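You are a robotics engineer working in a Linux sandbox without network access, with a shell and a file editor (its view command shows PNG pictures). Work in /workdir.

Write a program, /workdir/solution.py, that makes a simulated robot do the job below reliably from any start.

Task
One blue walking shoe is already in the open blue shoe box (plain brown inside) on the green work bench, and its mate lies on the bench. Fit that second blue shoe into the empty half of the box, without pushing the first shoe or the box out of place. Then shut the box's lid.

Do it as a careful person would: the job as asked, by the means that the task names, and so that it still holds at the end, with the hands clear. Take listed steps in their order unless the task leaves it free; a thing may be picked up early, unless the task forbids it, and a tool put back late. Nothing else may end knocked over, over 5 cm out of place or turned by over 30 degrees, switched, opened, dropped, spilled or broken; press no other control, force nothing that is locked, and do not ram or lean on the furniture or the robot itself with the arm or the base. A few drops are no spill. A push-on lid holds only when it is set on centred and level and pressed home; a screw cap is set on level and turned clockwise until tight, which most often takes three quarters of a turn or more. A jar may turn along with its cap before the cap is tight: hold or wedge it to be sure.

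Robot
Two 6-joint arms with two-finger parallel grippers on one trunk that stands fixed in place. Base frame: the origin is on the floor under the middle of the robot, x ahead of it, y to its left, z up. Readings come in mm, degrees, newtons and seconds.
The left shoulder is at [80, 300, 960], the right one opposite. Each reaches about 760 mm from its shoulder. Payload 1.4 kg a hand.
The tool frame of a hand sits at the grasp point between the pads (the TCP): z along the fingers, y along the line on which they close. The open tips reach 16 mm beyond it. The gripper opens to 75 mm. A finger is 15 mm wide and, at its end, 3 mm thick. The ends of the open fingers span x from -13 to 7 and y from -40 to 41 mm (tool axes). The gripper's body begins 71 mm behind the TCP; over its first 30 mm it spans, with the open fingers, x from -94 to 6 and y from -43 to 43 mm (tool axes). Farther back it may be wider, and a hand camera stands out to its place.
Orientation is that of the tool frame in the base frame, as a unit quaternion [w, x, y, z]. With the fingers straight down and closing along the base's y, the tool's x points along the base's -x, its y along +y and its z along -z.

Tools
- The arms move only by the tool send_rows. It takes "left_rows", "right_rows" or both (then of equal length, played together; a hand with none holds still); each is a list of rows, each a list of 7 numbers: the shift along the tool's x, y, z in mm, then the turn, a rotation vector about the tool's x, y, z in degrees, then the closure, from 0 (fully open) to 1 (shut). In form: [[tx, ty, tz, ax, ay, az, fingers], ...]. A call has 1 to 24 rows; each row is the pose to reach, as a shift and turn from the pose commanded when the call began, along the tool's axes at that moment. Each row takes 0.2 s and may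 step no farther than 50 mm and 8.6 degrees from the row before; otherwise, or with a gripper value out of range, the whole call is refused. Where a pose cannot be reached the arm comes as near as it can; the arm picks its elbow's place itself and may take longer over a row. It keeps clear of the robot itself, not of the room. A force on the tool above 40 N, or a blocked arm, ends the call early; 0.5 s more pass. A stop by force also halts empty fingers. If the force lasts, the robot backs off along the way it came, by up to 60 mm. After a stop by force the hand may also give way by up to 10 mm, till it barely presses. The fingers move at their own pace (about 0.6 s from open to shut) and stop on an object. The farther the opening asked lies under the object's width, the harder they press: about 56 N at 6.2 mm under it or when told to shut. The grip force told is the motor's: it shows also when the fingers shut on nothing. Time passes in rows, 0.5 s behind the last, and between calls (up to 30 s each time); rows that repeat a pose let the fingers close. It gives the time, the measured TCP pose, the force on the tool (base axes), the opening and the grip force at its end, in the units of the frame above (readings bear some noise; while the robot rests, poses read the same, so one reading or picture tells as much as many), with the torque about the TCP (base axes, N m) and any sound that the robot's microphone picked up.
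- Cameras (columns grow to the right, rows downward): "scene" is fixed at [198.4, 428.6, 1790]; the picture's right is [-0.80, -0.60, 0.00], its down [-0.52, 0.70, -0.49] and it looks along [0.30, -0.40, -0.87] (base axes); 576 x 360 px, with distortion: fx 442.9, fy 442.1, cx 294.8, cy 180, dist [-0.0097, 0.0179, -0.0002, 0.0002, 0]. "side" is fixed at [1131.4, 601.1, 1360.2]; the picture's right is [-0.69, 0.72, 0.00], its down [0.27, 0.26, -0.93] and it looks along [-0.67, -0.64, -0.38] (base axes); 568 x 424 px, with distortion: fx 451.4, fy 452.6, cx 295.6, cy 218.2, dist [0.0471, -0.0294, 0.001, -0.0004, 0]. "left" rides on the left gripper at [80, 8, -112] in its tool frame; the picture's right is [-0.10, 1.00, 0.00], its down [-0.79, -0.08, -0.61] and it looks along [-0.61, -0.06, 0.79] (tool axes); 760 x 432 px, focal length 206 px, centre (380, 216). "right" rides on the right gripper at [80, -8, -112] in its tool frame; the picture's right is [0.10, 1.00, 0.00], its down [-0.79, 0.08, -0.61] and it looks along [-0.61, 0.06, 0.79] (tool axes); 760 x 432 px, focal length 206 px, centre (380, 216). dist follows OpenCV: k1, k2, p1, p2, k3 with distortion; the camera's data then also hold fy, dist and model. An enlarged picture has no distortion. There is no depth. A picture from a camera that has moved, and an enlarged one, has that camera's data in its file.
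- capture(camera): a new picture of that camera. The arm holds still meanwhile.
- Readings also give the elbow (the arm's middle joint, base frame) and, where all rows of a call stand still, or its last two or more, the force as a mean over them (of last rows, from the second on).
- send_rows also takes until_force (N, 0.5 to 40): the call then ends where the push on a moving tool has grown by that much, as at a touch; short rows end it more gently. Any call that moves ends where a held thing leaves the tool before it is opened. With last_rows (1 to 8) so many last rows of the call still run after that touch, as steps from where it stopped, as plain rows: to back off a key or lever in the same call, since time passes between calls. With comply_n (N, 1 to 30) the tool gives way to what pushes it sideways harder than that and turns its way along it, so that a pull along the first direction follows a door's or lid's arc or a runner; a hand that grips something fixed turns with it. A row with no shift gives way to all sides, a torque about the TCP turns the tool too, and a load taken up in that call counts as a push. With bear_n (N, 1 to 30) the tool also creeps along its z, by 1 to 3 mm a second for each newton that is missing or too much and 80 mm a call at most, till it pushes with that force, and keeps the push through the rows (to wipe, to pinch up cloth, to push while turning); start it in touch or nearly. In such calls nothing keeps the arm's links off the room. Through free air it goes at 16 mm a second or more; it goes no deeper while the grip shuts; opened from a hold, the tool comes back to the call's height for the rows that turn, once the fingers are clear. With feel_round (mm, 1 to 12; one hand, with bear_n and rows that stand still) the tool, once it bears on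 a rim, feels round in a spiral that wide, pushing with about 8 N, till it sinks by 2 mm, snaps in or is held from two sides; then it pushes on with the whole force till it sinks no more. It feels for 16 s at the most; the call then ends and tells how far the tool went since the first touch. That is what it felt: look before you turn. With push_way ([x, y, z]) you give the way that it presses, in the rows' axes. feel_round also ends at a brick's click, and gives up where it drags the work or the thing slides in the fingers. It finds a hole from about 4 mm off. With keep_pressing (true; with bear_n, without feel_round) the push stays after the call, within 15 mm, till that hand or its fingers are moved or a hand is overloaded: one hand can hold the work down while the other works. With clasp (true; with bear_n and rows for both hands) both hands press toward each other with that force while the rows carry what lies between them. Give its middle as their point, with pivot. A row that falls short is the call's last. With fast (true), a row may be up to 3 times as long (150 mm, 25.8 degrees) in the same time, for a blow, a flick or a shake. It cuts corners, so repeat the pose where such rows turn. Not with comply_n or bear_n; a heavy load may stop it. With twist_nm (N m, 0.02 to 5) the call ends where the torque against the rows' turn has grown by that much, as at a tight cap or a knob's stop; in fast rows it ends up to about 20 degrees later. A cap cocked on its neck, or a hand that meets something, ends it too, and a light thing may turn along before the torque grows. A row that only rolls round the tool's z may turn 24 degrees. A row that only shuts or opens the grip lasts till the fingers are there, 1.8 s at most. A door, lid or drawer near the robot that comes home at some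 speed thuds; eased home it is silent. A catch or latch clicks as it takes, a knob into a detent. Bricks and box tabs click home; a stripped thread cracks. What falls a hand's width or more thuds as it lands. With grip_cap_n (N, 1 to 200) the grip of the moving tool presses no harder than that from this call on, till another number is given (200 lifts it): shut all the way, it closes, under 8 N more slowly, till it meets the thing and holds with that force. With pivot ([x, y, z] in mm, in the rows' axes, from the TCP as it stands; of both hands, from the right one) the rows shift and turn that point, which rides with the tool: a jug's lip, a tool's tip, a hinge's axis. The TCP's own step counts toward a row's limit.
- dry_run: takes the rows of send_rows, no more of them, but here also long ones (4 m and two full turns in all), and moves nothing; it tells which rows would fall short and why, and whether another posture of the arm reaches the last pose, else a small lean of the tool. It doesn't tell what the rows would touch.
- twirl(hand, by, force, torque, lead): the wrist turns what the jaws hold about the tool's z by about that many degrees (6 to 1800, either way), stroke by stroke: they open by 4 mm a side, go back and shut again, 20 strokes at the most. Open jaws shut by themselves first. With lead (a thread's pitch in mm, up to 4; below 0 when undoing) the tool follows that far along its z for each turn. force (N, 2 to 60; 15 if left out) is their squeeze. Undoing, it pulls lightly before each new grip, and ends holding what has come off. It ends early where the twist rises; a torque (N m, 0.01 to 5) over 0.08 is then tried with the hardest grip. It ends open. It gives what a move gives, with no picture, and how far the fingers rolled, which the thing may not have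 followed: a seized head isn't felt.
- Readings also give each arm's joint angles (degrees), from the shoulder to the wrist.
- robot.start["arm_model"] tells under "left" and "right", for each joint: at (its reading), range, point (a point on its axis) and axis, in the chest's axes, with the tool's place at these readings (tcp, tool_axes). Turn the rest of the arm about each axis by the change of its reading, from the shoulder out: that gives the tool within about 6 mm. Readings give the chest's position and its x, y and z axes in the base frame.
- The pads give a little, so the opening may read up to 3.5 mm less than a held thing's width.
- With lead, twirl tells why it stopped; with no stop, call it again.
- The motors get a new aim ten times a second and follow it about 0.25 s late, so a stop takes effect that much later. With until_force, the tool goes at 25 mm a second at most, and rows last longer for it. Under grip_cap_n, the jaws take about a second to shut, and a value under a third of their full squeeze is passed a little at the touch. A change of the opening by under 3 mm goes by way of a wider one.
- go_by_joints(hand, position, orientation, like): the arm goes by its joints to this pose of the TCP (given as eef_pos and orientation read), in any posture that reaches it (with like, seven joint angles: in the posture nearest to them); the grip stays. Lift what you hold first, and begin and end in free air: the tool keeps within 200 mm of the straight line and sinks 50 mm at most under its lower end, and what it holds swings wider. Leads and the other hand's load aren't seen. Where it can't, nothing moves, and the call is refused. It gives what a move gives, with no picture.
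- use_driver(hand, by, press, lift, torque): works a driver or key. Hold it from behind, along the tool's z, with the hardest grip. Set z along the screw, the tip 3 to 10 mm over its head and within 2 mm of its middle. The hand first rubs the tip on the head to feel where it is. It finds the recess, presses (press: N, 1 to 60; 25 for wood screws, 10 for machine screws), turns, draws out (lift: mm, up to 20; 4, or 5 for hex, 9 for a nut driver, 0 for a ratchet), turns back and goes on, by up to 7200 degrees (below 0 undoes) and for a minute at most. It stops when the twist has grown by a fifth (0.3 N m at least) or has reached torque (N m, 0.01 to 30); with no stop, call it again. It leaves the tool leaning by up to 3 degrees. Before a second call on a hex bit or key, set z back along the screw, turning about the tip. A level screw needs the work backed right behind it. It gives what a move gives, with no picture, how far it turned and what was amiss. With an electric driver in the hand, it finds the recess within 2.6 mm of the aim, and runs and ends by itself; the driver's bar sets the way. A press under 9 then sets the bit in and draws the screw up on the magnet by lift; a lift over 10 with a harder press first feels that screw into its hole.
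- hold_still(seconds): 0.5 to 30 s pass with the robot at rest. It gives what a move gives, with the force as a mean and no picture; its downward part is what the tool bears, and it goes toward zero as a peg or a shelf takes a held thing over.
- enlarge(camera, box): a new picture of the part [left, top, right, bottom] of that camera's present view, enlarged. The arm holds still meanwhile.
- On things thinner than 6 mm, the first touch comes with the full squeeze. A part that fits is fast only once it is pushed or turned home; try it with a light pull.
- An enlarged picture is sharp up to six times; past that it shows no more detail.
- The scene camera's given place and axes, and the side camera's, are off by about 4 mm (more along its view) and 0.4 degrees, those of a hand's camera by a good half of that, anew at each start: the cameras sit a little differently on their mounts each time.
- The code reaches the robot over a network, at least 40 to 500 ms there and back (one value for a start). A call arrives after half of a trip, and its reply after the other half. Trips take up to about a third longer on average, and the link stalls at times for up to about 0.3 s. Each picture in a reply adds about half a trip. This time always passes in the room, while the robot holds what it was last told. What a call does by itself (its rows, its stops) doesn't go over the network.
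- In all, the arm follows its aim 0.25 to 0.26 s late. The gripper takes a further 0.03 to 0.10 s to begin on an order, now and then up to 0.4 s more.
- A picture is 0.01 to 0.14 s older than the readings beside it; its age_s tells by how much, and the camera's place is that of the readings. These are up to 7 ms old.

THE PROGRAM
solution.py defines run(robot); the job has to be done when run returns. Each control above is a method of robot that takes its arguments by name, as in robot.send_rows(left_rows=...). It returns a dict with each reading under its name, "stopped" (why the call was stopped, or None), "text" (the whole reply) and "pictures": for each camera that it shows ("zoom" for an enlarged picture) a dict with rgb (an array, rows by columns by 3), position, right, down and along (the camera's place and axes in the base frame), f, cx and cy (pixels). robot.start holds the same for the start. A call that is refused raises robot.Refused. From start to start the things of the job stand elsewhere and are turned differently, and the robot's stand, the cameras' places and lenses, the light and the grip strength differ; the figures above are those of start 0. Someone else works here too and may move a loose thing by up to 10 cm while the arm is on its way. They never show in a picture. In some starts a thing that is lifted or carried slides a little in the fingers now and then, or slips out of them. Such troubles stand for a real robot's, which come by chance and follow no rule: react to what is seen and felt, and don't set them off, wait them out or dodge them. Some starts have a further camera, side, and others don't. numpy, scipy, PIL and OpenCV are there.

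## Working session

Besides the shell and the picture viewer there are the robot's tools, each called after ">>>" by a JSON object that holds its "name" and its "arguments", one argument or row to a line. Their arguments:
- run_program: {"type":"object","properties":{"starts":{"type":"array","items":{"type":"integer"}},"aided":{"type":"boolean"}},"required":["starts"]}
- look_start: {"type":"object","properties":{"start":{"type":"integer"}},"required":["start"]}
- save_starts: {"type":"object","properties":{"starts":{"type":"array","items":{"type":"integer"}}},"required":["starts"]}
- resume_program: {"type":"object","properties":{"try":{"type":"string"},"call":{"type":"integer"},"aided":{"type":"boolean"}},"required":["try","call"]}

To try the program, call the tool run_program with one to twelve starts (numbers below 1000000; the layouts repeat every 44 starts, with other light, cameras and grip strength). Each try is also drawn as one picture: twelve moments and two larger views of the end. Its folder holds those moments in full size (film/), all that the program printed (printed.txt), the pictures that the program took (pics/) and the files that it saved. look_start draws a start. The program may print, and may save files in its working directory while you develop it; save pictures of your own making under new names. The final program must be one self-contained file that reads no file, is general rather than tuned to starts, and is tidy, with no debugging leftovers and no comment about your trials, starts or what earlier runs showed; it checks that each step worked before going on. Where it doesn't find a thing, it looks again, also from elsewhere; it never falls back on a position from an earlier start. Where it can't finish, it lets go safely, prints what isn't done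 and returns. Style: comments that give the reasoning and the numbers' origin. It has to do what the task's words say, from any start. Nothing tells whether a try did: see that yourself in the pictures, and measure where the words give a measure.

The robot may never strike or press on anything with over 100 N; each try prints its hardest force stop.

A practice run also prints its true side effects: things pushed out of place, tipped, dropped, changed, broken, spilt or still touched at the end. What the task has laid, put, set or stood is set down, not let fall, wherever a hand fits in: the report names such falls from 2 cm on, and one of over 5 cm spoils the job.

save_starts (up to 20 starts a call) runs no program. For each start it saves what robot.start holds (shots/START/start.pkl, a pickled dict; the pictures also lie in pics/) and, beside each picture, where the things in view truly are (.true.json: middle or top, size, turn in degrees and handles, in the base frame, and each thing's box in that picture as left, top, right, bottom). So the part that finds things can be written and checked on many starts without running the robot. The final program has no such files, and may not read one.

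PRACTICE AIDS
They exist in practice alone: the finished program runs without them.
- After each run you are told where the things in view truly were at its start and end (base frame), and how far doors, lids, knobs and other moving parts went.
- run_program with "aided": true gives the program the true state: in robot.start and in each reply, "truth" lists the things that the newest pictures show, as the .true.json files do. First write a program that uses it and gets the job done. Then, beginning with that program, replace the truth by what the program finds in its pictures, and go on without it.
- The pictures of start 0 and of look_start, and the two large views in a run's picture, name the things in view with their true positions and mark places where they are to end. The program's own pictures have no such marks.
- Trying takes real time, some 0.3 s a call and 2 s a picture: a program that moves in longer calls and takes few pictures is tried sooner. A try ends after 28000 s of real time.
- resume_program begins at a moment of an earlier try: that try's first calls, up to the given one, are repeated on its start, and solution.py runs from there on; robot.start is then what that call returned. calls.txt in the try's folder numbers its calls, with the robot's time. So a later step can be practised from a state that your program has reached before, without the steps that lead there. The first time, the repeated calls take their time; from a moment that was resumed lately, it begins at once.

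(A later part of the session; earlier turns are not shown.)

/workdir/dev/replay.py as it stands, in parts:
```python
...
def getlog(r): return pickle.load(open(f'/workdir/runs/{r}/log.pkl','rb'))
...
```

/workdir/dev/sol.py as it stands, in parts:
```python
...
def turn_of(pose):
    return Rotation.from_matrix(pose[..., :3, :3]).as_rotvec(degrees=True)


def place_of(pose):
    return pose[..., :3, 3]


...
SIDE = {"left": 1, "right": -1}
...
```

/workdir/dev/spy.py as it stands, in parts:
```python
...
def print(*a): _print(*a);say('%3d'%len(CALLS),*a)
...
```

>>> {"name": "run_program", "arguments": {
  "starts": [882,884,886,898,900,903,905,910,912,916,918,921],
  "aided": true
}}

```text
start 882: the program ran to its end; ended at 435 s after 193 calls; force stops 0; side effects: none; picture: runs/028_start882/film.png
truly, at the start (base frame, mm): walking shoe middle [483.0, -281.0, 819.0], turned -161.0 degrees; blue shoe box lid middle [596.0, -134.0, 948.0], turned to 150.0 degrees (shut 0.0, open 150.0); right bench drawer middle [506.0, -287.0, 662.0], slid to 0.0 (shut 0.0, open 330.0); middle bench drawer middle [506.0, 220.0, 662.0], slid to 0.0 (shut 0.0, open 330.0); sole brush middle [596.0, -480.0, 797.0], turned -70.0 degrees; blue shoe box middle [586.0, 78.0, 833.0], turned -177.0 degrees; olive duster middle [706.0, 334.0, 793.0], its own corners [[768.0, 396.0, 781.0], [649.0, 375.0, 782.0], [649.0, 305.0, 782.0], [770.0, 299.0, 782.0]], 36% lying open; walking shoe middle [585.0, 25.0, 823.0], turned -177.0 degrees; school shoe middle [721.0, 475.0, 815.0], turned 4.0 degrees; tie of the olive duster middle [805.0, 330.0, 782.0]; school shoe middle [719.0, 585.0, 815.0], turned 4.0 degrees
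truly, at the end (base frame, mm): walking shoe middle [587.0, 126.0, 823.0], turned 3.0 degrees; blue shoe box lid middle [586.0, 85.0, 887.0], turned to -0.0 degrees (shut 0.0, open 150.0); sole brush middle [596.0, -480.0, 797.0], turned -70.0 degrees
truly, parts that move: blue shoe box lid turns from 0 (shut) to 150 (open) degrees: 150 at the start, -0 to 150 on the way, -0 at the end; right bench drawer slides from 0 (shut) to 330 (open) mm: 0 at the start, 0 to 0 on the way, 0 at the end; middle bench drawer slides from 0 (shut) to 330 (open) mm: 0 at the start, 0 to 0 on the way, 0 at the end; right small cupboard door turns from 0 (shut) to 112 (open) degrees: 0 at the start, 0 to 0 on the way, 0 at the end; left small cupboard door turns from 0 (shut) to 112 (open) degrees: 0 at the start, 0 to 0 on the way, 0 at the end
Looking again: the arm cannot set the shoe down there with this hold.
Looking again: the shoe is no longer where it was.
Done: both shoes are in the box, and its lid is shut.

start 884: the program ran to its end; ended at 221 s after 109 calls; force stops 0; side effects: none; picture: runs/028_start884/film.png
truly, at the start (base frame, mm): walking shoe middle [346.0, -435.0, 819.0], turned 101.0 degrees; blue shoe box top [412.0, -128.0, 783.0], turned -166.0 degrees; blue shoe box lid middle [465.0, -334.0, 948.0], turned to 150.0 degrees (shut 0.0, open 150.0); sole brush middle [504.0, -580.0, 797.0], turned -70.0 degrees; walking shoe middle [422.0, -180.0, 823.0], turned -166.0 degrees; olive duster middle [656.0, 234.0, 793.0], its own corners [[718.0, 296.0, 781.0], [599.0, 275.0, 782.0], [599.0, 205.0, 782.0], [720.0, 199.0, 782.0]], 36% lying open; blue shoe box middle [412.0, -128.0, 833.0], turned -166.0 degrees; right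 bench drawer middle [456.0, -387.0, 662.0], slid to 0.0 (shut 0.0, open 330.0); middle bench drawer middle [456.0, 120.0, 662.0], slid to 0.0 (shut 0.0, open 330.0); school shoe middle [671.0, 375.0, 815.0], turned 4.0 degrees
truly, at the end (base frame, mm): walking shoe middle [405.0, -78.0, 823.0], turned -165.0 degrees; blue shoe box lid middle [410.0, -121.0, 887.0], turned to -0.0 degrees (shut 0.0, open 150.0); sole brush middle [504.0, -580.0, 797.0], turned -70.0 degrees; walking shoe middle [422.0, -180.0, 823.0], turned -166.0 degrees
truly, parts that move: blue shoe box lid turns from 0 (shut) to 150 (open) degrees: 150 at the start, -0 to 150 on the way, -0 at the end; right bench drawer slides from 0 (shut) to 330 (open) mm: 0 at the start, 0 to 0 on the way, 0 at the end; middle bench drawer slides from 0 (shut) to 330 (open) mm: 0 at the start, 0 to 0 on the way, 0 at the end; right small cupboard door turns from 0 (shut) to 112 (open) degrees: 0 at the start, 0 to 0 on the way, 0 at the end; left small cupboard door turns from 0 (shut) to 112 (open) degrees: 0 at the start, 0 to 0 on the way, 0 at the end
Done: both shoes are in the box, and its lid is shut.

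start 886: the program ran to its end; ended at 355 s after 190 calls; force stops 0; side effects: none; picture: runs/028_start886/film.png
truly, at the start (base frame, mm): walking shoe middle [675.0, -19.0, 819.0], turned 5.0 degrees; blue shoe box lid middle [400.0, 251.0, 959.0], turned to 143.3 degrees (shut 0.0, open 150.0); middle bench drawer middle [273.0, 443.0, 662.0], slid to 0.0 (shut 0.0, open 330.0); walking shoe middle [523.0, 340.0, 823.0], turned 125.0 degrees; blue shoe box middle [569.0, 368.0, 833.0], turned 125.0 degrees; olive duster middle [334.0, 665.0, 793.0], its own corners [[334.0, 752.0, 781.0], [265.0, 653.0, 782.0], [314.0, 603.0, 782.0], [404.0, 685.0, 782.0]], 36% lying open
truly, at the end (base frame, mm): walking shoe middle [653.0, -50.0, 819.0], turned -1.0 degrees; blue shoe box lid middle [400.0, 258.0, 948.0], turned to 150.0 degrees (shut 0.0, open 150.0); olive duster middle [334.0, 665.0, 793.0], its own corners [[334.0, 752.0, 781.0], [265.0, 653.0, 782.0], [314.0, 603.0, 782.0], [404.0, 685.0, 782.0]], 36% lying open; school shoe middle [244.0, 775.0, 815.0], turned 49.0 degrees; tie of the olive duster middle [406.0, 732.0, 782.0]; middle bench drawer middle [273.0, 443.0, 662.0], slid to 0.0 (shut 0.0, open 330.0); school shoe middle [166.0, 851.0, 815.0], turned 49.0 degrees; walking shoe middle [528.0, 353.0, 823.0], turned 125.0 degrees; dark shoe brush middle [460.0, 785.0, 799.0], turned -39.0 degrees; left small cupboard door middle [647.0, 589.0, 1002.0], turned to 0.0 degrees (shut 0.0, open 112.0); blue shoe box middle [573.0, 381.0, 833.0], turned 125.0 degrees
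truly, parts that move: blue shoe box lid turns from 0 (shut) to 150 (open) degrees: 143.3 at the start, 143.3 to 150 on the way, 150 at the end; middle bench drawer slides from 0 (shut) to 330 (open) mm: 0 at the start, 0 to 0 on the way, 0 at the end; left small cupboard door turns from 0 (shut) to 112 (open) degrees: 0 at the start, 0 to 0 on the way, 0 at the end; right bench drawer slides from 0 (shut) to 330 (open) mm: 0 at the start, 0 to 0 on the way, 0 at the end; right small cupboard door turns from 0 (shut) to 112 (open) degrees: 0 at the start, 0 to 0 on the way, 0 at the end
Looking again: the arm cannot set the shoe down there with this hold.
Looking again: the arm cannot set the shoe down there with this hold.
Looking again: the arm cannot set the shoe down there with this hold.
Looking again: the arm cannot set the shoe down there with this hold.
Not done: the second shoe is not in the box and the lid is not shut.  The reason: the arm cannot set the shoe down there with this hold.

start 898: the program ran to its end; ended at 302 s after 166 calls; force stops 0; side effects: none; picture: runs/028_start898/film.png
truly, at the start (base frame, mm): walking shoe middle [445.0, -281.0, 819.0], turned -79.0 degrees; blue shoe box lid middle [476.0, 208.0, 948.0], turned to 150.0 degrees (shut 0.0, open 150.0); right bench drawer middle [456.0, -387.0, 662.0], slid to 0.0 (shut 0.0, open 330.0); sole brush middle [600.0, -456.0, 797.0], turned -70.0 degrees; school shoe middle [671.0, 375.0, 815.0], turned 4.0 degrees; blue shoe box middle [489.0, -4.0, 833.0], turned 3.0 degrees; school shoe middle [669.0, 485.0, 815.0], turned 4.0 degrees; left bench drawer middle [456.0, 627.0, 662.0], slid to 0.0 (shut 0.0, open 330.0); olive duster middle [656.0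, 234.0, 793.0], its own corners [[718.0, 296.0, 781.0], [599.0, 275.0, 782.0], [599.0, 205.0, 782.0], [720.0, 199.0, 782.0]], 36% lying open; walking shoe middle [489.0, 49.0, 823.0], turned 3.0 degrees; middle bench drawer middle [456.0, 120.0, 662.0], slid to 0.0 (shut 0.0, open 330.0); flat sandal middle [674.0, 637.0, 807.0], turned -12.0 degrees; right small cupboard door middle [824.0, -319.0, 1002.0], turned to 0.0 degrees (shut 0.0, open 112.0)
truly, at the end (base frame, mm): walking shoe middle [493.0, -53.0, 823.0], turned -177.0 degrees; blue shoe box lid middle [489.0, -11.0, 887.0], turned to -0.0 degrees (shut 0.0, open 150.0)
truly, parts that move: blue shoe box lid turns from 0 (shut) to 150 (open) degrees: 150 at the start, -0 to 150 on the way, -0 at the end; right bench drawer slides from 0 (shut) to 330 (open) mm: 0 at the start, 0 to 0 on the way, 0 at the end; left bench drawer slides from 0 (shut) to 330 (open) mm: 0 at the start, 0 to 0 on the way, 0 at the end; middle bench drawer slides from 0 (shut) to 330 (open) mm: 0 at the start, 0 to 0 on the way, 0 at the end; right small cupboard door turns from 0 (shut) to 112 (open) degrees: 0 at the start, 0 to 0 on the way, 0 at the end; left small cupboard door turns from 0 (shut) to 112 (open) degrees: 0 at the start, 0 to 0 on the way, 0 at the end
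Looking again: the shoe is no longer where it was.
Looking again: the right arm did not get there (stopped in row 2 (right hand): the held thing left the tool; the commanded pose is now the measured one).
Looking again: the right arm did not get there (stopped in row 9 (right hand): the held thing left the tool; the commanded pose is now the measured one).
Looking again: the right arm did not get there (stopped in row 1 (right hand): the held thing left the tool; the commanded pose is now the measured one).
Done: both shoes are in the box, and its lid is shut.

start 900: the program ran to its end; ended at 256 s after 141 calls; force stops 0; side effects: none; picture: runs/028_start900/film.png
truly, at the start (base frame, mm): walking shoe middle [471.0, -328.0, 819.0], turned -84.0 degrees; blue shoe box top [509.0, 10.0, 783.0], turned -171.0 degrees; blue shoe box lid middle [542.0, -200.0, 948.0], turned to 150.0 degrees (shut 0.0, open 150.0); right bench drawer middle [506.0, -337.0, 662.0], slid to 0.0 (shut 0.0, open 330.0); middle bench drawer middle [506.0, 170.0, 662.0], slid to 0.0 (shut 0.0, open 330.0); sole brush middle [650.0, -465.0, 797.0], turned -70.0 degrees; blue shoe box middle [509.0, 10.0, 833.0], turned -171.0 degrees; olive duster middle [706.0, 284.0, 793.0], its own corners [[768.0, 346.0, 781.0], [649.0, 325.0, 782.0], [649.0, 255.0, 782.0], [770.0, 249.0, 782.0]], 36% lying open; school shoe middle [721.0, 425.0, 815.0], turned 4.0 degrees; walking shoe middle [514.0, -43.0, 823.0], turned -171.0 degrees; school shoe middle [719.0, 535.0, 815.0], turned 4.0 degrees
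truly, at the end (base frame, mm): walking shoe middle [506.0, 55.0, 823.0], turned 7.0 degrees; blue shoe box lid middle [508.0, 17.0, 887.0], turned to -0.0 degrees (shut 0.0, open 150.0)
truly, parts that move: blue shoe box lid turns from 0 (shut) to 150 (open) degrees: 150 at the start, -0 to 150 on the way, -0 at the end; right bench drawer slides from 0 (shut) to 330 (open) mm: 0 at the start, 0 to 0 on the way, 0 at the end; middle bench drawer slides from 0 (shut) to 330 (open) mm: 0 at the start, 0 to 0 on the way, 0 at the end; right small cupboard door turns from 0 (shut) to 112 (open) degrees: 0 at the start, 0 to 0 on the way, 0 at the end; left small cupboard door turns from 0 (shut) to 112 (open) degrees: 0 at the start, 0 to 0 on the way, 0 at the end
Looking again: the shoe is no longer where it was.
Done: both shoes are in the box, and its lid is shut.

start 903: the program ran to its end; ended at 210 s after 110 calls; force stops 0; side effects: none; picture: runs/028_start903/film.png
truly, at the start (base frame, mm): walking shoe middle [478.0, -349.0, 819.0], turned 142.0 degrees; blue shoe box lid middle [549.0, -203.0, 948.0], turned to 150.0 degrees (shut 0.0, open 150.0); right bench drawer middle [556.0, -387.0, 662.0], slid to 0.0 (shut 0.0, open 330.0); sole brush middle [615.0, -580.0, 797.0], turned -70.0 degrees; blue shoe box middle [514.0, 7.0, 833.0], turned -171.0 degrees; middle bench drawer middle [556.0, 120.0, 662.0], slid to 0.0 (shut 0.0, open 330.0); walking shoe middle [520.0, -45.0, 823.0], turned -171.0 degrees; olive duster middle [756.0, 234.0, 793.0], its own corners [[818.0, 296.0, 781.0], [699.0, 275.0, 782.0], [699.0, 205.0, 782.0], [820.0, 199.0, 782.0]], 36% lying open; school shoe middle [771.0, 375.0, 815.0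], turned 4.0 degrees; left bench drawer middle [556.0, 627.0, 662.0], slid to 0.0 (shut 0.0, open 330.0); school shoe middle [769.0, 485.0, 815.0], turned 4.0 degrees
truly, at the end (base frame, mm): walking shoe middle [510.0, 56.0, 823.0], turned -171.0 degrees; blue shoe box lid middle [513.0, 14.0, 887.0], turned to -0.0 degrees (shut 0.0, open 150.0)
truly, parts that move: blue shoe box lid turns from 0 (shut) to 150 (open) degrees: 150 at the start, -0 to 150 on the way, -0 at the end; right bench drawer slides from 0 (shut) to 330 (open) mm: 0 at the start, 0 to 0 on the way, 0 at the end; middle bench drawer slides from 0 (shut) to 330 (open) mm: 0 at the start, 0 to 0 on the way, 0 at the end; left bench drawer slides from 0 (shut) to 330 (open) mm: 0 at the start, 0 to 0 on the way, 0 at the end; right small cupboard door turns from 0 (shut) to 112 (open) degrees: 0 at the start, 0 to 0 on the way, 0 at the end; left small cupboard door turns from 0 (shut) to 112 (open) degrees: 0 at the start, 0 to 0 on the way, 0 at the end
Looking again: the shoe is no longer where it was.
Done: both shoes are in the box, and its lid is shut.

start 905: the program ran to its end; ended at 261 s after 168 calls; force stops 0; side effects: none; picture: runs/028_start905/film.png
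truly, at the start (base frame, mm): walking shoe middle [449.0, -396.0, 819.0], turned 112.0 degrees; blue shoe box top [493.0, -57.0, 783.0], turned -7.0 degrees; blue shoe box lid middle [517.0, 154.0, 948.0], turned to 150.0 degrees (shut 0.0, open 150.0); olive duster middle [656.0, 234.0, 793.0], its own corners [[718.0, 296.0, 781.0], [599.0, 275.0, 782.0], [599.0, 205.0, 782.0], [720.0, 199.0, 782.0]], 36% lying open; middle bench drawer middle [456.0, 120.0, 662.0], slid to 0.0 (shut 0.0, open 330.0); school shoe middle [671.0, 375.0, 815.0], turned 4.0 degrees; walking shoe middle [502.0, -5.0, 823.0], turned -7.0 degrees; school shoe middle [669.0, 485.0, 815.0], turned 4.0 degrees; sole brush middle [600.0, -482.0, 797.0], turned -70.0 degrees; right bench drawer middle [456.0, -387.0, 662.0], slid to 0.0 (shut 0.0, open 330.0); blue shoe box middle [493.0, -57.0, 833.0], turned -7.0 degrees; tie of the olive duster middle [755.0, 230.0, 782.0]; dark shoe brush middle [830.0, 230.0, 799.0], turned -84.0 degrees
truly, at the end (base frame, mm): walking shoe middle [491.0, -108.0, 823.0], turned 173.0 degrees; blue shoe box lid middle [492.0, -64.0, 887.0], turned to -0.0 degrees (shut 0.0, open 150.0)
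truly, parts that move: blue shoe box lid turns from 0 (shut) to 150 (open) degrees: 150 at the start, -0 to 150 on the way, -0 at the end; middle bench drawer slides from 0 (shut) to 330 (open) mm: 0 at the start, 0 to 0 on the way, 0 at the end; right bench drawer slides from 0 (shut) to 330 (open) mm: 0 at the start, 0 to 0 on the way, 0 at the end; right small cupboard door turns from 0 (shut) to 112 (open) degrees: 0 at the start, 0 to 0 on the way, 0 at the end; left small cupboard door turns from 0 (shut) to 112 (open) degrees: 0 at the start, 0 to 0 on the way, 0 at the end
Looking again: the right arm did not get there (stopped in row 7 (right hand): the held thing left the tool; the commanded pose is now the measured one).
Looking again: the shoe has slid to the fingers' ends.
Looking again: the shoe slipped out of the fingers.
Looking again: the right arm did not get there (stopped in row 1 (right hand): the held thing left the tool; the commanded pose is now the measured one).
Done: both shoes are in the box, and its lid is shut.

start 910: the program ran to its end; ended at 276 s after 161 calls; force stops 0; side effects: none; picture: runs/028_start910/film.png
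truly, at the start (base frame, mm): walking shoe middle [415.0, -384.0, 819.0], turned -131.0 degrees; blue shoe box top [655.0, -15.0, 783.0], turned 118.0 degrees; blue shoe box lid middle [467.0, -114.0, 948.0], turned to 150.0 degrees (shut 0.0, open 150.0); middle bench drawer middle [506.0, 170.0, 662.0], slid to 0.0 (shut 0.0, open 330.0); olive duster middle [706.0, 284.0, 793.0], its own corners [[768.0, 346.0, 781.0], [649.0, 325.0, 782.0], [649.0, 255.0, 782.0], [770.0, 249.0, 782.0]], 36% lying open; sole brush middle [618.0, -530.0, 797.0], turned -70.0 degrees; school shoe middle [721.0, 425.0, 815.0], turned 4.0 degrees; right bench drawer middle [506.0, -337.0, 662.0], slid to 0.0 (shut 0.0, open 330.0); walking shoe middle [607.0, -37.0, 823.0], turned 118.0 degrees; school shoe middle [719.0, 535.0, 815.0], turned 4.0 degrees; blue shoe box middle [655.0, -15.0, 833.0], turned 118.0 degrees; tie of the olive duster middle [805.0, 280.0, 782.0]
truly, at the end (base frame, mm): walking shoe middle [700.0, 17.0, 823.0], turned -59.0 degrees; blue shoe box lid middle [661.0, -12.0, 887.0], turned to -0.0 degrees (shut 0.0, open 150.0)
truly, parts that move: blue shoe box lid turns from 0 (shut) to 150 (open) degrees: 150 at the start, -0 to 150 on the way, -0 at the end; middle bench drawer slides from 0 (shut) to 330 (open) mm: 0 at the start, 0 to 0 on the way, 0 at the end; right bench drawer slides from 0 (shut) to 330 (open) mm: 0 at the start, 0 to 0 on the way, 0 at the end; left small cupboard door turns from 0 (shut) to 112 (open) degrees: 0 at the start, 0 to 0 on the way, 0 at the end; right small cupboard door turns from 0 (shut) to 112 (open) degrees: 0 at the start, 0 to 0 on the way, 0 at the end
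Looking again: the shoe is no longer where it was.
Looking again: something is in the left hand's way.
Done: both shoes are in the box, and its lid is shut.

start 912: the program ran to its end; ended at 208 s after 114 calls; force stops 0; side effects: none; picture: runs/028_start912/film.png
truly, at the start (base frame, mm): walking shoe middle [535.0, -300.0, 819.0], turned 180.0 degrees; blue shoe box top [648.0, -62.0, 783.0], turned 36.0 degrees; blue shoe box lid middle [522.0, 109.0, 948.0], turned to 150.0 degrees (shut 0.0, open 150.0); middle bench drawer middle [556.0, 170.0, 662.0], slid to 0.0 (shut 0.0, open 330.0); sole brush middle [655.0, -530.0, 797.0], turned -70.0 degrees; olive duster middle [756.0, 284.0, 793.0], its own corners [[818.0, 346.0, 781.0], [699.0, 325.0, 782.0], [699.0, 255.0, 782.0], [820.0, 249.0, 782.0]], 36% lying open; walking shoe middle [619.0, -18.0, 823.0], turned 36.0 degrees; school shoe middle [771.0, 425.0, 815.0], turned 4.0 degrees; right bench drawer middle [556.0, -337.0, 662.0], slid to 0.0 (shut 0.0, open 330.0); blue shoe box middle [648.0, -62.0, 833.0], turned 36.0 degrees
truly, at the end (base frame, mm): walking shoe middle [670.0, -108.0, 823.0], turned 38.0 degrees; blue shoe box lid middle [652.0, -67.0, 887.0], turned to -0.0 degrees (shut 0.0, open 150.0)
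truly, parts that move: blue shoe box lid turns from 0 (shut) to 150 (open) degrees: 150 at the start, -0 to 150 on the way, -0 at the end; middle bench drawer slides from 0 (shut) to 330 (open) mm: 0 at the start, 0 to 0 on the way, 0 at the end; right bench drawer slides from 0 (shut) to 330 (open) mm: 0 at the start, 0 to 0 on the way, 0 at the end; right small cupboard door turns from 0 (shut) to 112 (open) degrees: 0 at the start, 0 to 0 on the way, 0 at the end; left small cupboard door turns from 0 (shut) to 112 (open) degrees: 0 at the start, 0 to 0 on the way, 0 at the end; left bench drawer slides from 0 (shut) to 330 (open) mm: 0 at the start, 0 to 0 on the way, 0 at the end
Done: both shoes are in the box, and its lid is shut.

start 916: the program ran to its end; ended at 294 s after 154 calls; force stops 0; side effects: none; picture: runs/028_start916/film.png
truly, at the start (base frame, mm): walking shoe middle [435.0, -261.0, 819.0], turned -148.0 degrees; blue shoe box top [597.0, 24.0, 783.0], turned -172.0 degrees; blue shoe box lid middle [627.0, -186.0, 948.0], turned to 150.0 degrees (shut 0.0, open 150.0); middle bench drawer middle [506.0, 170.0, 662.0], slid to 0.0 (shut 0.0, open 330.0); right bench drawer middle [506.0, -337.0, 662.0], slid to 0.0 (shut 0.0, open 330.0); olive duster middle [706.0, 284.0, 793.0], its own corners [[768.0, 346.0, 781.0], [649.0, 325.0, 782.0], [649.0, 255.0, 782.0], [770.0, 249.0, 782.0]], 36% lying open; blue shoe box middle [597.0, 24.0, 833.0], turned -172.0 degrees; school shoe middle [721.0, 425.0, 815.0], turned 4.0 degrees; sole brush middle [650.0, -431.0, 797.0], turned -70.0 degrees; walking shoe middle [602.0, -29.0, 823.0], turned -172.0 degrees; school shoe middle [719.0, 535.0, 815.0], turned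 4.0 degrees; tie of the olive duster middle [805.0, 280.0, 782.0]
truly, at the end (base frame, mm): walking shoe middle [593.0, 70.0, 823.0], turned 8.0 degrees; blue shoe box lid middle [596.0, 31.0, 887.0], turned to -0.0 degrees (shut 0.0, open 150.0)
truly, parts that move: blue shoe box lid turns from 0 (shut) to 150 (open) degrees: 150 at the start, -0 to 150 on the way, -0 at the end; middle bench drawer slides from 0 (shut) to 330 (open) mm: 0 at the start, 0 to 0 on the way, 0 at the end; right bench drawer slides from 0 (shut) to 330 (open) mm: 0 at the start, 0 to 0 on the way, 0 at the end; right small cupboard door turns from 0 (shut) to 112 (open) degrees: 0 at the start, 0 to 0 on the way, 0 at the end; left small cupboard door turns from 0 (shut) to 112 (open) degrees: 0 at the start, 0 to 0 on the way, 0 at the end
Looking again: the shoe is no longer where it was.
Done: both shoes are in the box, and its lid is shut.

start 918: the program ran to its end; ended at 614 s after 332 calls; force stops 0; side effects: none; picture: runs/028_start918/film.png
truly, at the start (base frame, mm): walking shoe middle [460.0, -217.0, 819.0], turned 163.0 degrees; blue shoe box lid middle [532.0, -144.0, 948.0], turned to 150.0 degrees (shut 0.0, open 150.0); right bench drawer middle [506.0, -337.0, 662.0], slid to 0.0 (shut 0.0, open 330.0); blue shoe box middle [530.0, 68.0, 833.0], turned -179.0 degrees; middle bench drawer middle [506.0, 170.0, 662.0], slid to 0.0 (shut 0.0, open 330.0); walking shoe middle [528.0, 15.0, 823.0], turned -179.0 degrees; olive duster middle [706.0, 284.0, 793.0], its own corners [[768.0, 346.0, 781.0], [649.0, 325.0, 782.0], [649.0, 255.0, 782.0], [770.0, 249.0, 782.0]], 36% lying open; school shoe middle [721.0, 425.0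, 815.0], turned 4.0 degrees; school shoe middle [719.0, 535.0, 815.0], turned 4.0 degrees
truly, at the end (base frame, mm): walking shoe middle [434.0, 277.0, 819.0], turned -18.0 degrees; blue shoe box lid middle [531.0, -63.0, 1004.0], turned to 100.2 degrees (shut 0.0, open 150.0)
truly, parts that move: blue shoe box lid turns from 0 (shut) to 150 (open) degrees: 150 at the start, 100.2 to 150 on the way, 100.2 at the end; right bench drawer slides from 0 (shut) to 330 (open) mm: 0 at the start, 0 to 0 on the way, 0 at the end; middle bench drawer slides from 0 (shut) to 330 (open) mm: 0 at the start, 0 to 0 on the way, 0 at the end; right small cupboard door turns from 0 (shut) to 112 (open) degrees: 0 at the start, 0 to 0 on the way, 0 at the end; left small cupboard door turns from 0 (shut) to 112 (open) degrees: 0 at the start, 0 to 0 on the way, 0 at the end
Looking again: the shoe is no longer where it was.
Looking again: the right arm did not get there (stopped in row 1 (right hand): the held thing left the tool; the commanded pose is now the measured one).
Looking again: something is in the left hand's way.
Looking again: something is in the left hand's way.
Looking again: something is in the left hand's way.
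Looking again: the right arm did not get there (stopped in row 1 (right hand): the held thing left the tool; the commanded pose is now the measured one).
Looking again: the arm cannot set the shoe down there with this hold.
Not done: the second shoe is not in the box and the lid is not shut.  The reason: it did not work in several tries.

start 921: the program ran to its end; ended at 213 s after 120 calls; force stops 0; side effects: none; picture: runs/028_start921/film.png
truly, at the start (base frame, mm): walking shoe middle [507.0, -320.0, 819.0], turned 151.0 degrees; blue shoe box top [567.0, 28.0, 783.0], turned 164.0 degrees; blue shoe box lid middle [510.0, -177.0, 948.0], turned to 150.0 degrees (shut 0.0, open 150.0); middle bench drawer middle [506.0, 170.0, 662.0], slid to 0.0 (shut 0.0, open 330.0); olive duster middle [706.0, 284.0, 793.0], its own corners [[768.0, 346.0, 781.0], [649.0, 325.0, 782.0], [649.0, 255.0, 782.0], [770.0, 249.0, 782.0]], 36% lying open; blue shoe box middle [567.0, 28.0, 833.0], turned 164.0 degrees; walking shoe middle [550.0, -22.0, 823.0], turned 164.0 degrees; school shoe middle [721.0, 425.0, 815.0], turned 4.0 degrees; sole brush middle [650.0, -487.0, 797.0], turned -70.0 degrees; right bench drawer middle [506.0, -337.0, 662.0], slid to 0.0 (shut 0.0, open 330.0); school shoe middle [719.0, 535.0, 815.0], turned 4.0 degrees; tie of the olive duster middle [805.0, 280.0, 782.0]
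truly, at the end (base frame, mm): walking shoe middle [575.0, 77.0, 823.0], turned -13.0 degrees; blue shoe box top [567.0, 28.0, 783.0], turned 164.0 degrees; blue shoe box lid middle [569.0, 34.0, 887.0], turned to -0.0 degrees (shut 0.0, open 150.0)
truly, parts that move: blue shoe box lid turns from 0 (shut) to 150 (open) degrees: 150 at the start, -0 to 150 on the way, -0 at the end; middle bench drawer slides from 0 (shut) to 330 (open) mm: 0 at the start, 0 to 0 on the way, 0 at the end; right bench drawer slides from 0 (shut) to 330 (open) mm: 0 at the start, 0 to 0 on the way, 0 at the end; right small cupboard door turns from 0 (shut) to 112 (open) degrees: 0 at the start, 0 to 0 on the way, 0 at the end; left small cupboard door turns from 0 (shut) to 112 (open) degrees: 0 at the start, 0 to 0 on the way, 0 at the end
Done: both shoes are in the box, and its lid is shut.
```

```bash
cd /workdir/runs; cut -c1-210 028_start886/dbg.txt; cat ../dev/calls.py ../dev/tr.py ../dev/replay.py
```

```text
  3 look box[8.3 5.1 0.2] lid+2 sc.bo=0.74/188
  6 look box[6.1 6.4 0.3] lid+2 shoe[-3.7  4.2  0.   0.3  0. ] sc.sh=0.75/319
 13 look box[7.  4.6 0.1] lid-6 shoe[-1.4 -2.4  0.   0.7  0. ] sc.bo=0.81/394 sc.sh=0.74/331
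route 3.1 left [-1,0,45,-66,22] None 731
route 3.6 left [-1,0,45,-66,22] None 835
 19 look box[ 1.4 -0.7  0.4] lid-6 shoe[0.1 1.3 0.  0.2 0. ] sc.sh=0.74/287 le.bo=0.84/132 le.sh=0.71/109
 24 look box[ 0.3 -0.4  1.1] lid-6 shoe[ 2.4  6.1  0.  -0.4  0. ] sc.sh=0.70/246 le.bo=0.84/101 le.sh=0.75/117
 35 look box[-0.7 -1.5 -0.7] lid-6 shoe[ 0.1 -5.9  7.8  0.8  0.6] sc.sh=0.72/212 le.bo=0.92/91 le.sh=0.77/109
 40 look box[1.  5.4 0.2] lid+1 shoe[2.3 2.2 1.9 0.3 1. ] sc.bo=0.66/136 sc.sh=0.73/103 le.bo=0.63/59 le.sh=0.80/107
 40 Looking again: the arm cannot set the shoe down there with this hold.
 45 look box[-0.2  2.9 -0.1] lid+1 shoe[-1.9  1.5  5.9  0.7  0.1] sc.sh=0.71/218 le.bo=0.92/86 le.sh=0.79/107
 57 look box[0.4 0.4 1.1] lid+1 shoe[ 1.7  5.1  0.  -1.   0. ] sc.bo=0.71/186 sc.sh=0.74/329
route 2.3 left [-1,0,45,-66,22] None 752
 64 look box[-2.3 -1.4  1.4] lid+1 shoe[ 0.9  7.1  0.  -1.5  0. ] sc.sh=0.75/308 le.bo=0.84/110 le.sh=0.72/119
 69 look box[-1.6 -2.9  2.2] lid+1 shoe[ 7.2 11.8  0.  -2.1  0. ] sc.sh=0.71/246 le.bo=0.86/67 le.sh=0.76/111
 81 look sc.sh=0.74/204 le.bo=0.90/58 le.sh=0.77/110
 86 look box[1.6 5.3 1. ] lid+2 shoe[3.1 1.7 0.5 0.6 0.5] sc.bo=0.67/138 sc.sh=0.86/102 le.bo=0.63/61 le.sh=0.81/113
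 86 Looking again: the arm cannot set the shoe down there with this hold.
 91 look box[1.6 3.8 0.7] lid+2 shoe[1.1 9.8 8.9 0.1 0.5] sc.sh=0.71/199 le.bo=0.86/37 le.sh=0.76/108
102 look box[1.7 3.7 1. ] lid+1 shoe[ 1.8  4.8  0.  -0.9  0. ] sc.bo=0.71/187 sc.sh=0.75/310
route 2.2 left [-1,0,45,-66,22] None 727
109 look box[-0.5  0.4  1.4] lid+1 shoe[ 1.9  7.8  0.  -1.3  0. ] sc.sh=0.76/306 le.bo=0.84/101 le.sh=0.73/113
114 look box[ 0.6 -1.5  1.7] lid+1 shoe[ 6.9 10.3  0.  -1.6  0. ] sc.sh=0.73/240 le.bo=0.84/68 le.sh=0.77/122
129 look sc.sh=0.74/206 le.bo=0.89/60 le.sh=0.76/118
129 Looking again: the arm cannot set the shoe down there with this hold.
133 look sc.sh=0.74/211 le.bo=0.84/35 le.sh=0.75/118
148 look box[1.3 2.3 1.1] lid+1 shoe[ 1.9  5.6  0.  -1.3  0. ] sc.bo=0.72/187 sc.sh=0.75/316
route 2.2 left [-1,0,45,-66,22] None 712
154 look box[-0.9  0.   1.7] lid+1 shoe[ 2.8 11.   0.  -2.   0. ] sc.sh=0.76/296 le.bo=0.83/94 le.sh=0.73/117
158 look box[-0.6 -2.1  2. ] lid+1 shoe[ 7.7 13.   0.  -2.3  0. ] sc.sh=0.73/237 le.bo=0.86/58 le.sh=0.77/117
172 look sc.sh=0.73/196 le.bo=0.82/41 le.sh=0.76/114
177 look box[1.5 5.3 1. ] lid+2 shoe[1.7 2.1 1.1 0.  0.5] sc.bo=0.66/135 sc.sh=0.74/105 le.bo=0.60/58 le.sh=0.79/112
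177 Looking again: the arm cannot set the shoe down there with this hold.
182 look box[0.8 3.7 0.7] lid+2 shoe[-0.2  9.9  8.3  0.1  1.1] sc.sh=0.74/203 le.bo=0.93/40 le.sh=0.76/106
188 Not done: the second shoe is not in the box and the lid is not shut.  The reason: the arm cannot set the shoe down there with this hold.
cpu 93 calls 190
from sol import *
import pickle,sys
np.set_printoptions(suppress=True,precision=1,linewidth=200)
L,C=pickle.load(open(f'../runs/{sys.argv[1]}/log.pkl','rb'))
for i in range(int(sys.argv[2]),min(int(sys.argv[3]),len(C))+1):
    n,k,o=C[i-1]
    if n=='send_rows' and 'hand' in o:
        h=o['hand'];print(i,h[0],len(k[h+'_rows']),'q',o['q'].round().astype(int),'lead',o['aim']-o['q'],'p',np.array(o[h+'_eef_pos']).round().astype(int),'F',np.array(o[h+'_contact_force']).round().astype(int),o[h+'_finger_gap'],(o['stopped'] or '')[:60])
        if len(sys.argv)>4: print([l for l in o['text'].split('\n') if not l.startswith(('left_','right_','chest','time'))])
from replay import *
L,C=getlog(sys.argv[1]);last={}
for i,(n,k,c) in enumerate(C,1):
    if not int(sys.argv[2])<=i<=int(sys.argv[3]): continue
    o=['%s%s'%(t['name'][-3:],[round(x) for x in (*t['centre'],t['yaw'],t['tilt'])] if 'now' not in t else round(t['now'])) for t in sorted(c.get('truth',[]),key=lambda t:t['name']) if ('walking' in t['name'] or 'blue' in t['name']) and 'centre' in t]
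    new=[x for x in o if x not in last];last.update({x:1 for x in o})
    if new: print(i,n[:4],' '.join(new).replace(', ',','))
from sol import *
from common import sheet
import pickle,sys,copy,glob
np.set_printoptions(suppress=True,precision=1,linewidth=200)
def getlog(r): return pickle.load(open(f'/workdir/runs/{r}/log.pkl','rb'))
def mkview(raw):
    c,p,cast,car=raw;p=dict(p);p['rgb']=cv2.imdecode(p['rgb'],1);v=View(c,p,cast,car);v.rgb=p['rgb'];return v
def setup(e,after=False):
    w=World();w.__dict__.update(copy.deepcopy(e['state']))
    if after: w.own=dict(e['after'])
    for d in (w.own,w.carrier):
        if 'first' in d: d['first shoe']=d.pop('first')
    return w,[mkview(r) for r in e['views']]
def draw(w,vs):
    ims={id(v):np.ascontiguousarray(v.rgb[...,::-1]) for v in vs}
    for v,n,pl,_,_ in w.edges(vs):
        for p in v.project(apply(w.pose(n),pl)): cv2.circle(ims[id(v)],tuple(np.rint(p).astype(int).tolist()),1,dict(box=(0,255,255),lid=(255,0,255),first=(0,255,0),shoe=(0,0,255))[n.split()[0]],-1)
    return list(ims.values())
if __name__=='__main__':
    L,C=getlog(sys.argv[1]);ims=[]
    for c in sys.argv[2:]:
        e=[e for e in L if e['call']==int(c)][-1];ims+=draw(*setup(e,True))
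    sheet(ims,min(3,len(ims)),'/tmp/v.png',(576,345) if len(ims)>2 else None)
```

```bash
cd /workdir/runs; cut -c1-170 028_start918/dbg.txt
```

```text
  3 look box[-6.8 12.1 -0.2] lid+2 sc.bo=0.76/187
  6 look box[-4.8 10.7 -0.3] lid+2 shoe[-0.4  0.4 -0.  -0.5  0. ] sc.sh=0.74/133
 12 look box[-5.1 11.4 -0.2] lid+2 shoe[-0.6  1.3 -0.  -0.1  0. ] sc.bo=0.80/351 sc.sh=0.75/233
route 6.9 right [1,180,25,-58,-25] (array([ 405., -470.]), -100) 580
route 2.7 right [-1,180,0,-38,7.0] (array([ 380., -200.]), 80) 670
 18 look box[-3.8  6.8 -0.2] lid+2 shoe[-0.2  2.  -0.  -0.6  0. ] sc.bo=0.73/187 sc.sh=0.77/82 ri.bo=0.60/37 ri.sh=0.70/97
 25 look box[-5.2  7.9 -0.3] lid+2 shoe[ 0.4  0.1 -0.  -0.4  0. ] sc.bo=0.61/220 sc.sh=0.75/59
 30 look box[-4.1  5.5 -0.3] lid+1 shoe[ 0.2  0.7 -0.  -0.2  0. ] sc.bo=0.83/712 sc.sh=0.76/402
route 2.7 right [-1,180,15,-58,7.0] (array([ 380., -230.]), 80) 646
 36 look box[ 6.2  9.1 -0.2] lid+2 shoe[ 39.8 -54.8  -0.   -0.5   0. ] sc.bo=0.89/114 sc.sh=0.09/154 ri.bo=0.81/120 ri.sh=0.10/109
 39 look box[-1.6  7.9 -0.2] lid+2 shoe[ 1.1 -0.   0.  -0.2  0. ] sc.bo=0.97/53 sc.sh=0.79/184
 39 Looking again: the shoe is no longer where it was.
 44 look box[-2.5  6.  -0.3] lid+1 shoe[-0.4  0.6  0.  -0.2  0. ] sc.bo=0.82/646 sc.sh=0.78/271
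route 2.6 right [1,180,15,-38,7.0] (array([ 430., -260.]), 80) 708
 50 look box[0.3 5.4 0.5] lid+0 shoe[ 3.9  0.7  0.  -1.1  0. ] sc.bo=0.96/44 sc.sh=0.75/177 ri.bo=0.96/155 ri.sh=0.88/107
 55 look box[2.4 3.6 0.7] lid+0 shoe[ 7.6 -0.3  0.  -1.2  0. ] sc.bo=0.94/43 sc.sh=0.75/135 ri.bo=0.93/106 ri.sh=0.88/118
 68 look box[3.4 3.  0. ] lid-1 shoe[ 3.5  1.1  6.4 -0.1 -0.5] sc.bo=0.79/62 sc.sh=0.73/127 ri.bo=0.92/102 ri.sh=0.77/100
 72 look box[3.4 3.  0. ] lid-1 shoe[ 2.5  2.9  3.1 -0.7 -0.7] sc.sh=0.71/251 ri.sh=0.73/100
 83 look box[-0.3  4.6 -0.2] lid+2 shoe[-2.1 -1.   0.   0.7  0. ] sc.bo=0.65/275 sc.sh=0.79/370
route 1.0 right [-1,0,45,-66,7.0] None 736
 89 look box[-1.4 14.2 -0.3] lid+0 shoe[-0.5 13.7 -0.   0.6  0. ] sc.sh=0.78/291 ri.bo=0.67/74 ri.sh=0.67/133
 94 look box[-0.8 16.5 -0. ] lid-1 shoe[ 1.8 16.4 -0.   0.4  0. ] sc.sh=0.75/245 ri.bo=0.69/69 ri.sh=0.68/133
101 Looking again: the right arm did not get there (stopped in row 1 (right hand): the held thing left the tool; the commanded pose is now the measured one).
105 look box[-1.7 10.  -0.3] lid+2 shoe[-2.4 -0.4  0.   0.5  0. ] sc.bo=0.65/278 sc.sh=0.79/351
route 2.7 right [1,0,15,-58,7.0] (array([ 405., -260.]), -60) 838
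111 look box[ 0.7 13.1 -0.6] lid-2 shoe[ 0.1 11.  -0.   0.8  0. ] sc.sh=0.79/305 ri.bo=0.72/73 ri.sh=0.71/151
116 look box[ 0.2 13.6 -0.2] lid-4 shoe[ 1.8 12.  -0.   0.4  0. ] sc.sh=0.77/283 ri.bo=0.72/66 ri.sh=0.67/152
123 look box[ 1.8 12.9 -0.4] lid-5 shoe[ 2.3 13.   3.9 -0.4 -0.6] sc.sh=0.73/245 ri.bo=0.80/62 ri.sh=0.64/129
128 look box[ 1.6  3.  -1.3] lid-4 shoe[-7.5  1.7  2.3  0.6  1.6] sc.bo=0.71/60 sc.sh=0.73/129 ri.bo=0.68/99 ri.sh=0.61/123
138 look box[-1.3  5.5 -0.3] lid+2 shoe[-1.7  1.5 -0.  -0.   0. ] sc.bo=0.66/335 sc.sh=0.83/259
route 0.9 left [-1,0,35,-72,7.0] None 923
145 look box[-4.1 -1.   0.6] lid+2 shoe[ 8.5  0.5 -0.  -0.8  0. ] sc.bo=0.73/55 sc.sh=0.83/190 le.bo=0.25/44 le.sh=0.42/114
152 look box[-7.6 -2.2 -0.1] lid+2 shoe[ 4.   0.9 -0.   0.   0. ] sc.bo=0.74/45 sc.sh=0.82/180 le.sh=0.17/127
156 Looking again: something is in the left hand's way.
162 look box[-6.9  1.  -0.3] lid+5 shoe[-1.4  1.8 -0.   0.7  0. ] sc.bo=0.65/327 sc.sh=0.83/269
route 2.6 right [1,0,15,-58,7.0] (array([ 405., -260.]), -60) 773
168 look box[ 1.7  1.7 -0.5] lid+5 shoe[-0.2  1.2 -0.   0.8  0. ] sc.bo=0.75/57 sc.sh=0.81/191 ri.bo=0.60/97 ri.sh=0.72/144
174 look box[ 3.7  0.4 -0.6] lid+8 shoe[-0.5  1.  -0.   0.7  0. ] sc.bo=0.76/62 sc.sh=0.78/154 ri.bo=0.62/101 ri.sh=0.68/149
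182 look box[ 2.3 -2.  -3.2] lid+6 shoe[-17.4   2.6   4.1   2.7   1.8] sc.bo=0.65/56 sc.sh=0.74/128 ri.bo=0.64/100 ri.sh=0.63/130
186 look box[ 3.2 -0.7 -1.5] lid+5 shoe[-8.   1.2  2.9  1.1 -0.1] sc.bo=0.71/58 sc.sh=0.74/128 ri.bo=0.63/98 ri.sh=0.63/130
197 look box[-1.6  5.  -0.4] lid+5 shoe[-2.4  1.1 -0.   0.5  0. ] sc.bo=0.66/335 sc.sh=0.84/261
route 0.9 left [-1,0,45,-66,7.0] None 915
204 look box[ 0.7  1.7 -0.8] lid+8 shoe[-0.7 -0.1 -0.   1.1  0. ] sc.bo=0.76/55 sc.sh=0.80/187 le.sh=0.07/117
209 look box[-4.9 -3.6 -0.4] lid+8 shoe[ 1.3  0.2 -0.   0.9  0. ] sc.bo=0.73/53 sc.sh=0.81/179 le.sh=0.17/129
212 Looking again: something is in the left hand's way.
218 look box[-5.8  1.7 -0.3] lid+5 shoe[-2.3  1.1 -0.   0.4  0. ] sc.bo=0.65/320 sc.sh=0.83/271
route 2.6 right [1,0,15,-58,7.0] (array([ 405., -260.]), -60) 937
224 look box[ 1.6  1.9 -0.6] lid+5 shoe[-1.5  0.6 -0.   0.5  0. ] sc.bo=0.71/55 sc.sh=0.82/189 ri.bo=0.65/95 ri.sh=0.72/139
228 look box[ 3.4  0.3 -0.6] lid+8 shoe[-1.2  0.  -0.   0.4  0. ] sc.bo=0.76/54 sc.sh=0.80/156 ri.bo=0.65/99 ri.sh=0.68/149
238 look box[ 2.  -1.5 -2.7] lid+6 shoe[-16.3   1.7   5.8   1.8   1.1] sc.bo=0.67/52 sc.sh=0.74/128 ri.bo=0.65/99 ri.sh=0.58/132
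242 look box[ 1.  -2.  -3.2] lid+6 shoe[-19.9   1.3   6.9   2.3  -0.5] sc.bo=0.58/61 sc.sh=0.74/129 ri.bo=0.71/94 ri.sh=0.64/131
253 look box[-1.9  4.7 -0.4] lid+5 shoe[-2.6  1.6  0.   0.5  0. ] sc.bo=0.67/334 sc.sh=0.84/263
route 0.8 left [-1,0,45,-66,7.0] None 921
260 look box[-1.3  1.9 -0.9] lid+8 shoe[-1.9  0.5  0.   1.2  0. ] sc.bo=0.74/53 sc.sh=0.82/191 le.sh=0.07/107
266 look box[-5.1 -4.3 -0.2] lid+9 shoe[2.1 0.4 0.  0.6 0. ] sc.bo=0.77/51 sc.sh=0.82/183 le.sh=0.18/120
269 Looking again: something is in the left hand's way.
275 look box[-4.8 -1.5 -0.3] lid+8 shoe[-2.5  1.7  0.  -0.1  0. ] sc.bo=0.63/322 sc.sh=0.82/277
route 2.6 right [1,0,15,-58,7.0] (array([ 405., -290.]), -60) 787
281 look box[ 1.8  1.1 -0.5] lid+9 shoe[-0.9  1.   0.  -0.1  0. ] sc.bo=0.74/60 sc.sh=0.80/182 ri.bo=0.61/102 ri.sh=0.70/141
285 look box[ 4.   1.  -0.4] lid+5 shoe[ 0.7  0.8  0.  -0.2  0. ] sc.bo=0.76/68 sc.sh=0.78/157 ri.bo=0.59/104 ri.sh=0.68/148
292 Looking again: the right arm did not get there (stopped in row 1 (right hand): the held thing left the tool; the commanded pose is now the measured one).
296 look box[-1.5  0.3 -0.3] lid+5 shoe[-1.3  1.6  0.   0.8  0. ] sc.bo=0.66/347 sc.sh=0.80/279
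route 2.6 left [-1,0,35,-52,7.0] None 754
303 look box[-3.3 -5.2 -0.4] lid+5 shoe[1.8 1.  0.  1.  0. ] sc.bo=0.76/79 sc.sh=0.81/185 le.bo=0.33/34 le.sh=0.23/135
307 look box[-2.8 -9.5 -0.4] lid+8 shoe[1.5 0.8 0.  1.2 0. ] sc.bo=0.77/72 sc.sh=0.79/177 le.sh=0.32/144
319 look box[-11.   -8.3  -0.8] lid+7 shoe[-11.2   3.6  15.6   1.3  -0.7] sc.bo=0.74/68 sc.sh=0.80/164 le.sh=0.67/121
319 Looking again: the arm cannot set the shoe down there with this hold.
324 look box[0.9 0.5 0.1] lid+1 shoe[ 3.5 -1.3  1.8  0.5  1.4] sc.bo=0.89/55 sc.sh=0.75/123 le.bo=0.76/154 le.sh=0.65/113
331 Not done: the second shoe is not in the box and the lid is not shut.  The reason: it did not work in several tries.
cpu 138 calls 332
```

```bash
cd /workdir/dev; export OMP_NUM_THREADS=1 OPENBLAS_NUM_THREADS=1; python - <<'E'
from replay import *
L,C=getlog('028_start918')
for e in L:
    for h in SIDE:
        if any(v[0]==h for v in e['views']): E=e['after'][h];print(e['call'],h,place_of(E),turn_of(E),e['state']['postures'][h].round())
E
python replay.py 028_start918 204 209 324
```

```text
18 right [ 6.9 -0.7  3.1] [ 0.6 -0.9 -3.1] [-16.  42. 103. -38.  68.  44.]
36 right [ 6.7 -3.5  8.1] [-2.6  0.9 -4.1] [10. 34. 73. 57. -1. 28.]
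50 right [6.  1.8 1.2] [-0.5 -1.  -4.5] [  3.  39.  63.  65. -10.  14.]
55 right [4.6 3.3 3.1] [-0.7 -0.9 -4.7] [  1.  46.  61.  62. -11.  18.]
68 right [ 2.   2.5 -1.5] [ 0.6 -0.5 -4.8] [  0.  44.  63.  61. -11.  17.]
72 right [ 3.4 -2.5  0.8] [-0.4 -0.1 -4.6] [ -0.  23.  96.  70. -13. 104.]
89 right [ 0.1 -1.7  3.2] [-0.2 -1.3 -4.3] [ -22.   24.   95.   66.   45. -107.]
94 right [-0.4  0.1  4.5] [-0.1 -1.3 -4.7] [-18.  24. 100.  56.  44. -96.]
111 right [-2.8 -1.1  1. ] [ 0.3 -0.9 -4.7] [ -5.  23.  89.  76.  14. -93.]
116 right [-2.2 -1.2  2.2] [ 0.2 -1.  -5.1] [ -4.  25.  95.  68.  14. -88.]
123 right [-3.   0.5  2.6] [-0.2 -1.1 -4.8] [ -5.  23.  98.  68.  13. -88.]
128 right [ 4.  -0.5  2.1] [ 1.4  1.1 -4.4] [ 15.  12. 111.  45. -10.  79.]
145 left [5.8 9.9 3.4] [-2.3  7.2  0. ] [-58.  46.  61.  39.  -7.  -3.]
152 left [0.2 8.8 0.9] [-5.6  1.5 -0.6] [-60.  46.  69.  23.  -7.  -6.]
168 right [ 3.7 -4.   2.5] [ 0.3  0.2 -4.8] [ 19.   6. 109.  55. -12.  78.]
174 right [ 3.9 -1.6  3.3] [ 0.8  0.5 -5. ] [ 17.  12. 112.  46. -13.  81.]
182 right [ 2.6 -0.3  1.1] [ 2.4  1.2 -3.2] [ 17.  12. 111.  46. -13.  82.]
186 right [ 3.4 -1.2  2.7] [ 1.5  1.1 -4.5] [ 17.  12. 112.  44. -14.  79.]
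204 left [ 0.1  2.1 -0.9] [-1.6 -1.6  3.5] [-58.  40.  78.  17.  -6.  -4.]
209 left [ 0.   8.9 -3.7] [0.  3.9 1.8] [-58.  47.  70.  20.  -8.  -7.]
224 right [ 3.8 -3.4  2.3] [ 0.5  0.4 -4.7] [ 18.   7. 108.  54. -12.  77.]
228 right [ 4.1 -1.5  2.9] [ 0.9  0.4 -5.1] [ 16.  12. 111.  46. -13.  81.]
238 right [ 2.2 -0.  -0.5] [ 2.4  0.9 -3.8] [ 16.  12. 111.  46. -13.  81.]
242 right [ 1.5  0.1 -1. ] [ 2.8  0.9 -3.5] [ 16.  12. 113.  42. -14.  80.]
260 left [1.6 3.6 1.8] [-0.9  0.2  3.3] [-58.  39.  79.  16.  -7.  -4.]
266 left [ 2.8  9.5 -2.2] [-1.1  3.1  4.8] [-59.  44.  74.  17.  -6.  -8.]
281 right [ 2.9 -3.4  2.9] [ 0.5  0.3 -4.8] [ 20.   8. 111.  50. -13.  79.]
285 right [ 4.  -2.   3.3] [ 0.6  0.4 -5.2] [ 19.  11. 112.  46. -14.  83.]
303 left [5.5 8.  1.5] [-3.4  2.1  2.9] [-58.  44.  65.  37.  -7.  -1.]
307 left [ 5.4  6.6 -2.5] [-1.1  4.3  5. ] [-58.  48.  63.  32. -10.  -5.]
319 left [4.8 8.6 0.8] [-0.7  1.6  1.4] [-60.  48.  64.  29.  -6.  -9.]
324 left [10.   2.7  7.6] [-0.3  4.  -1. ] [  5.  -5. 138.  10. -26.  10.]
```

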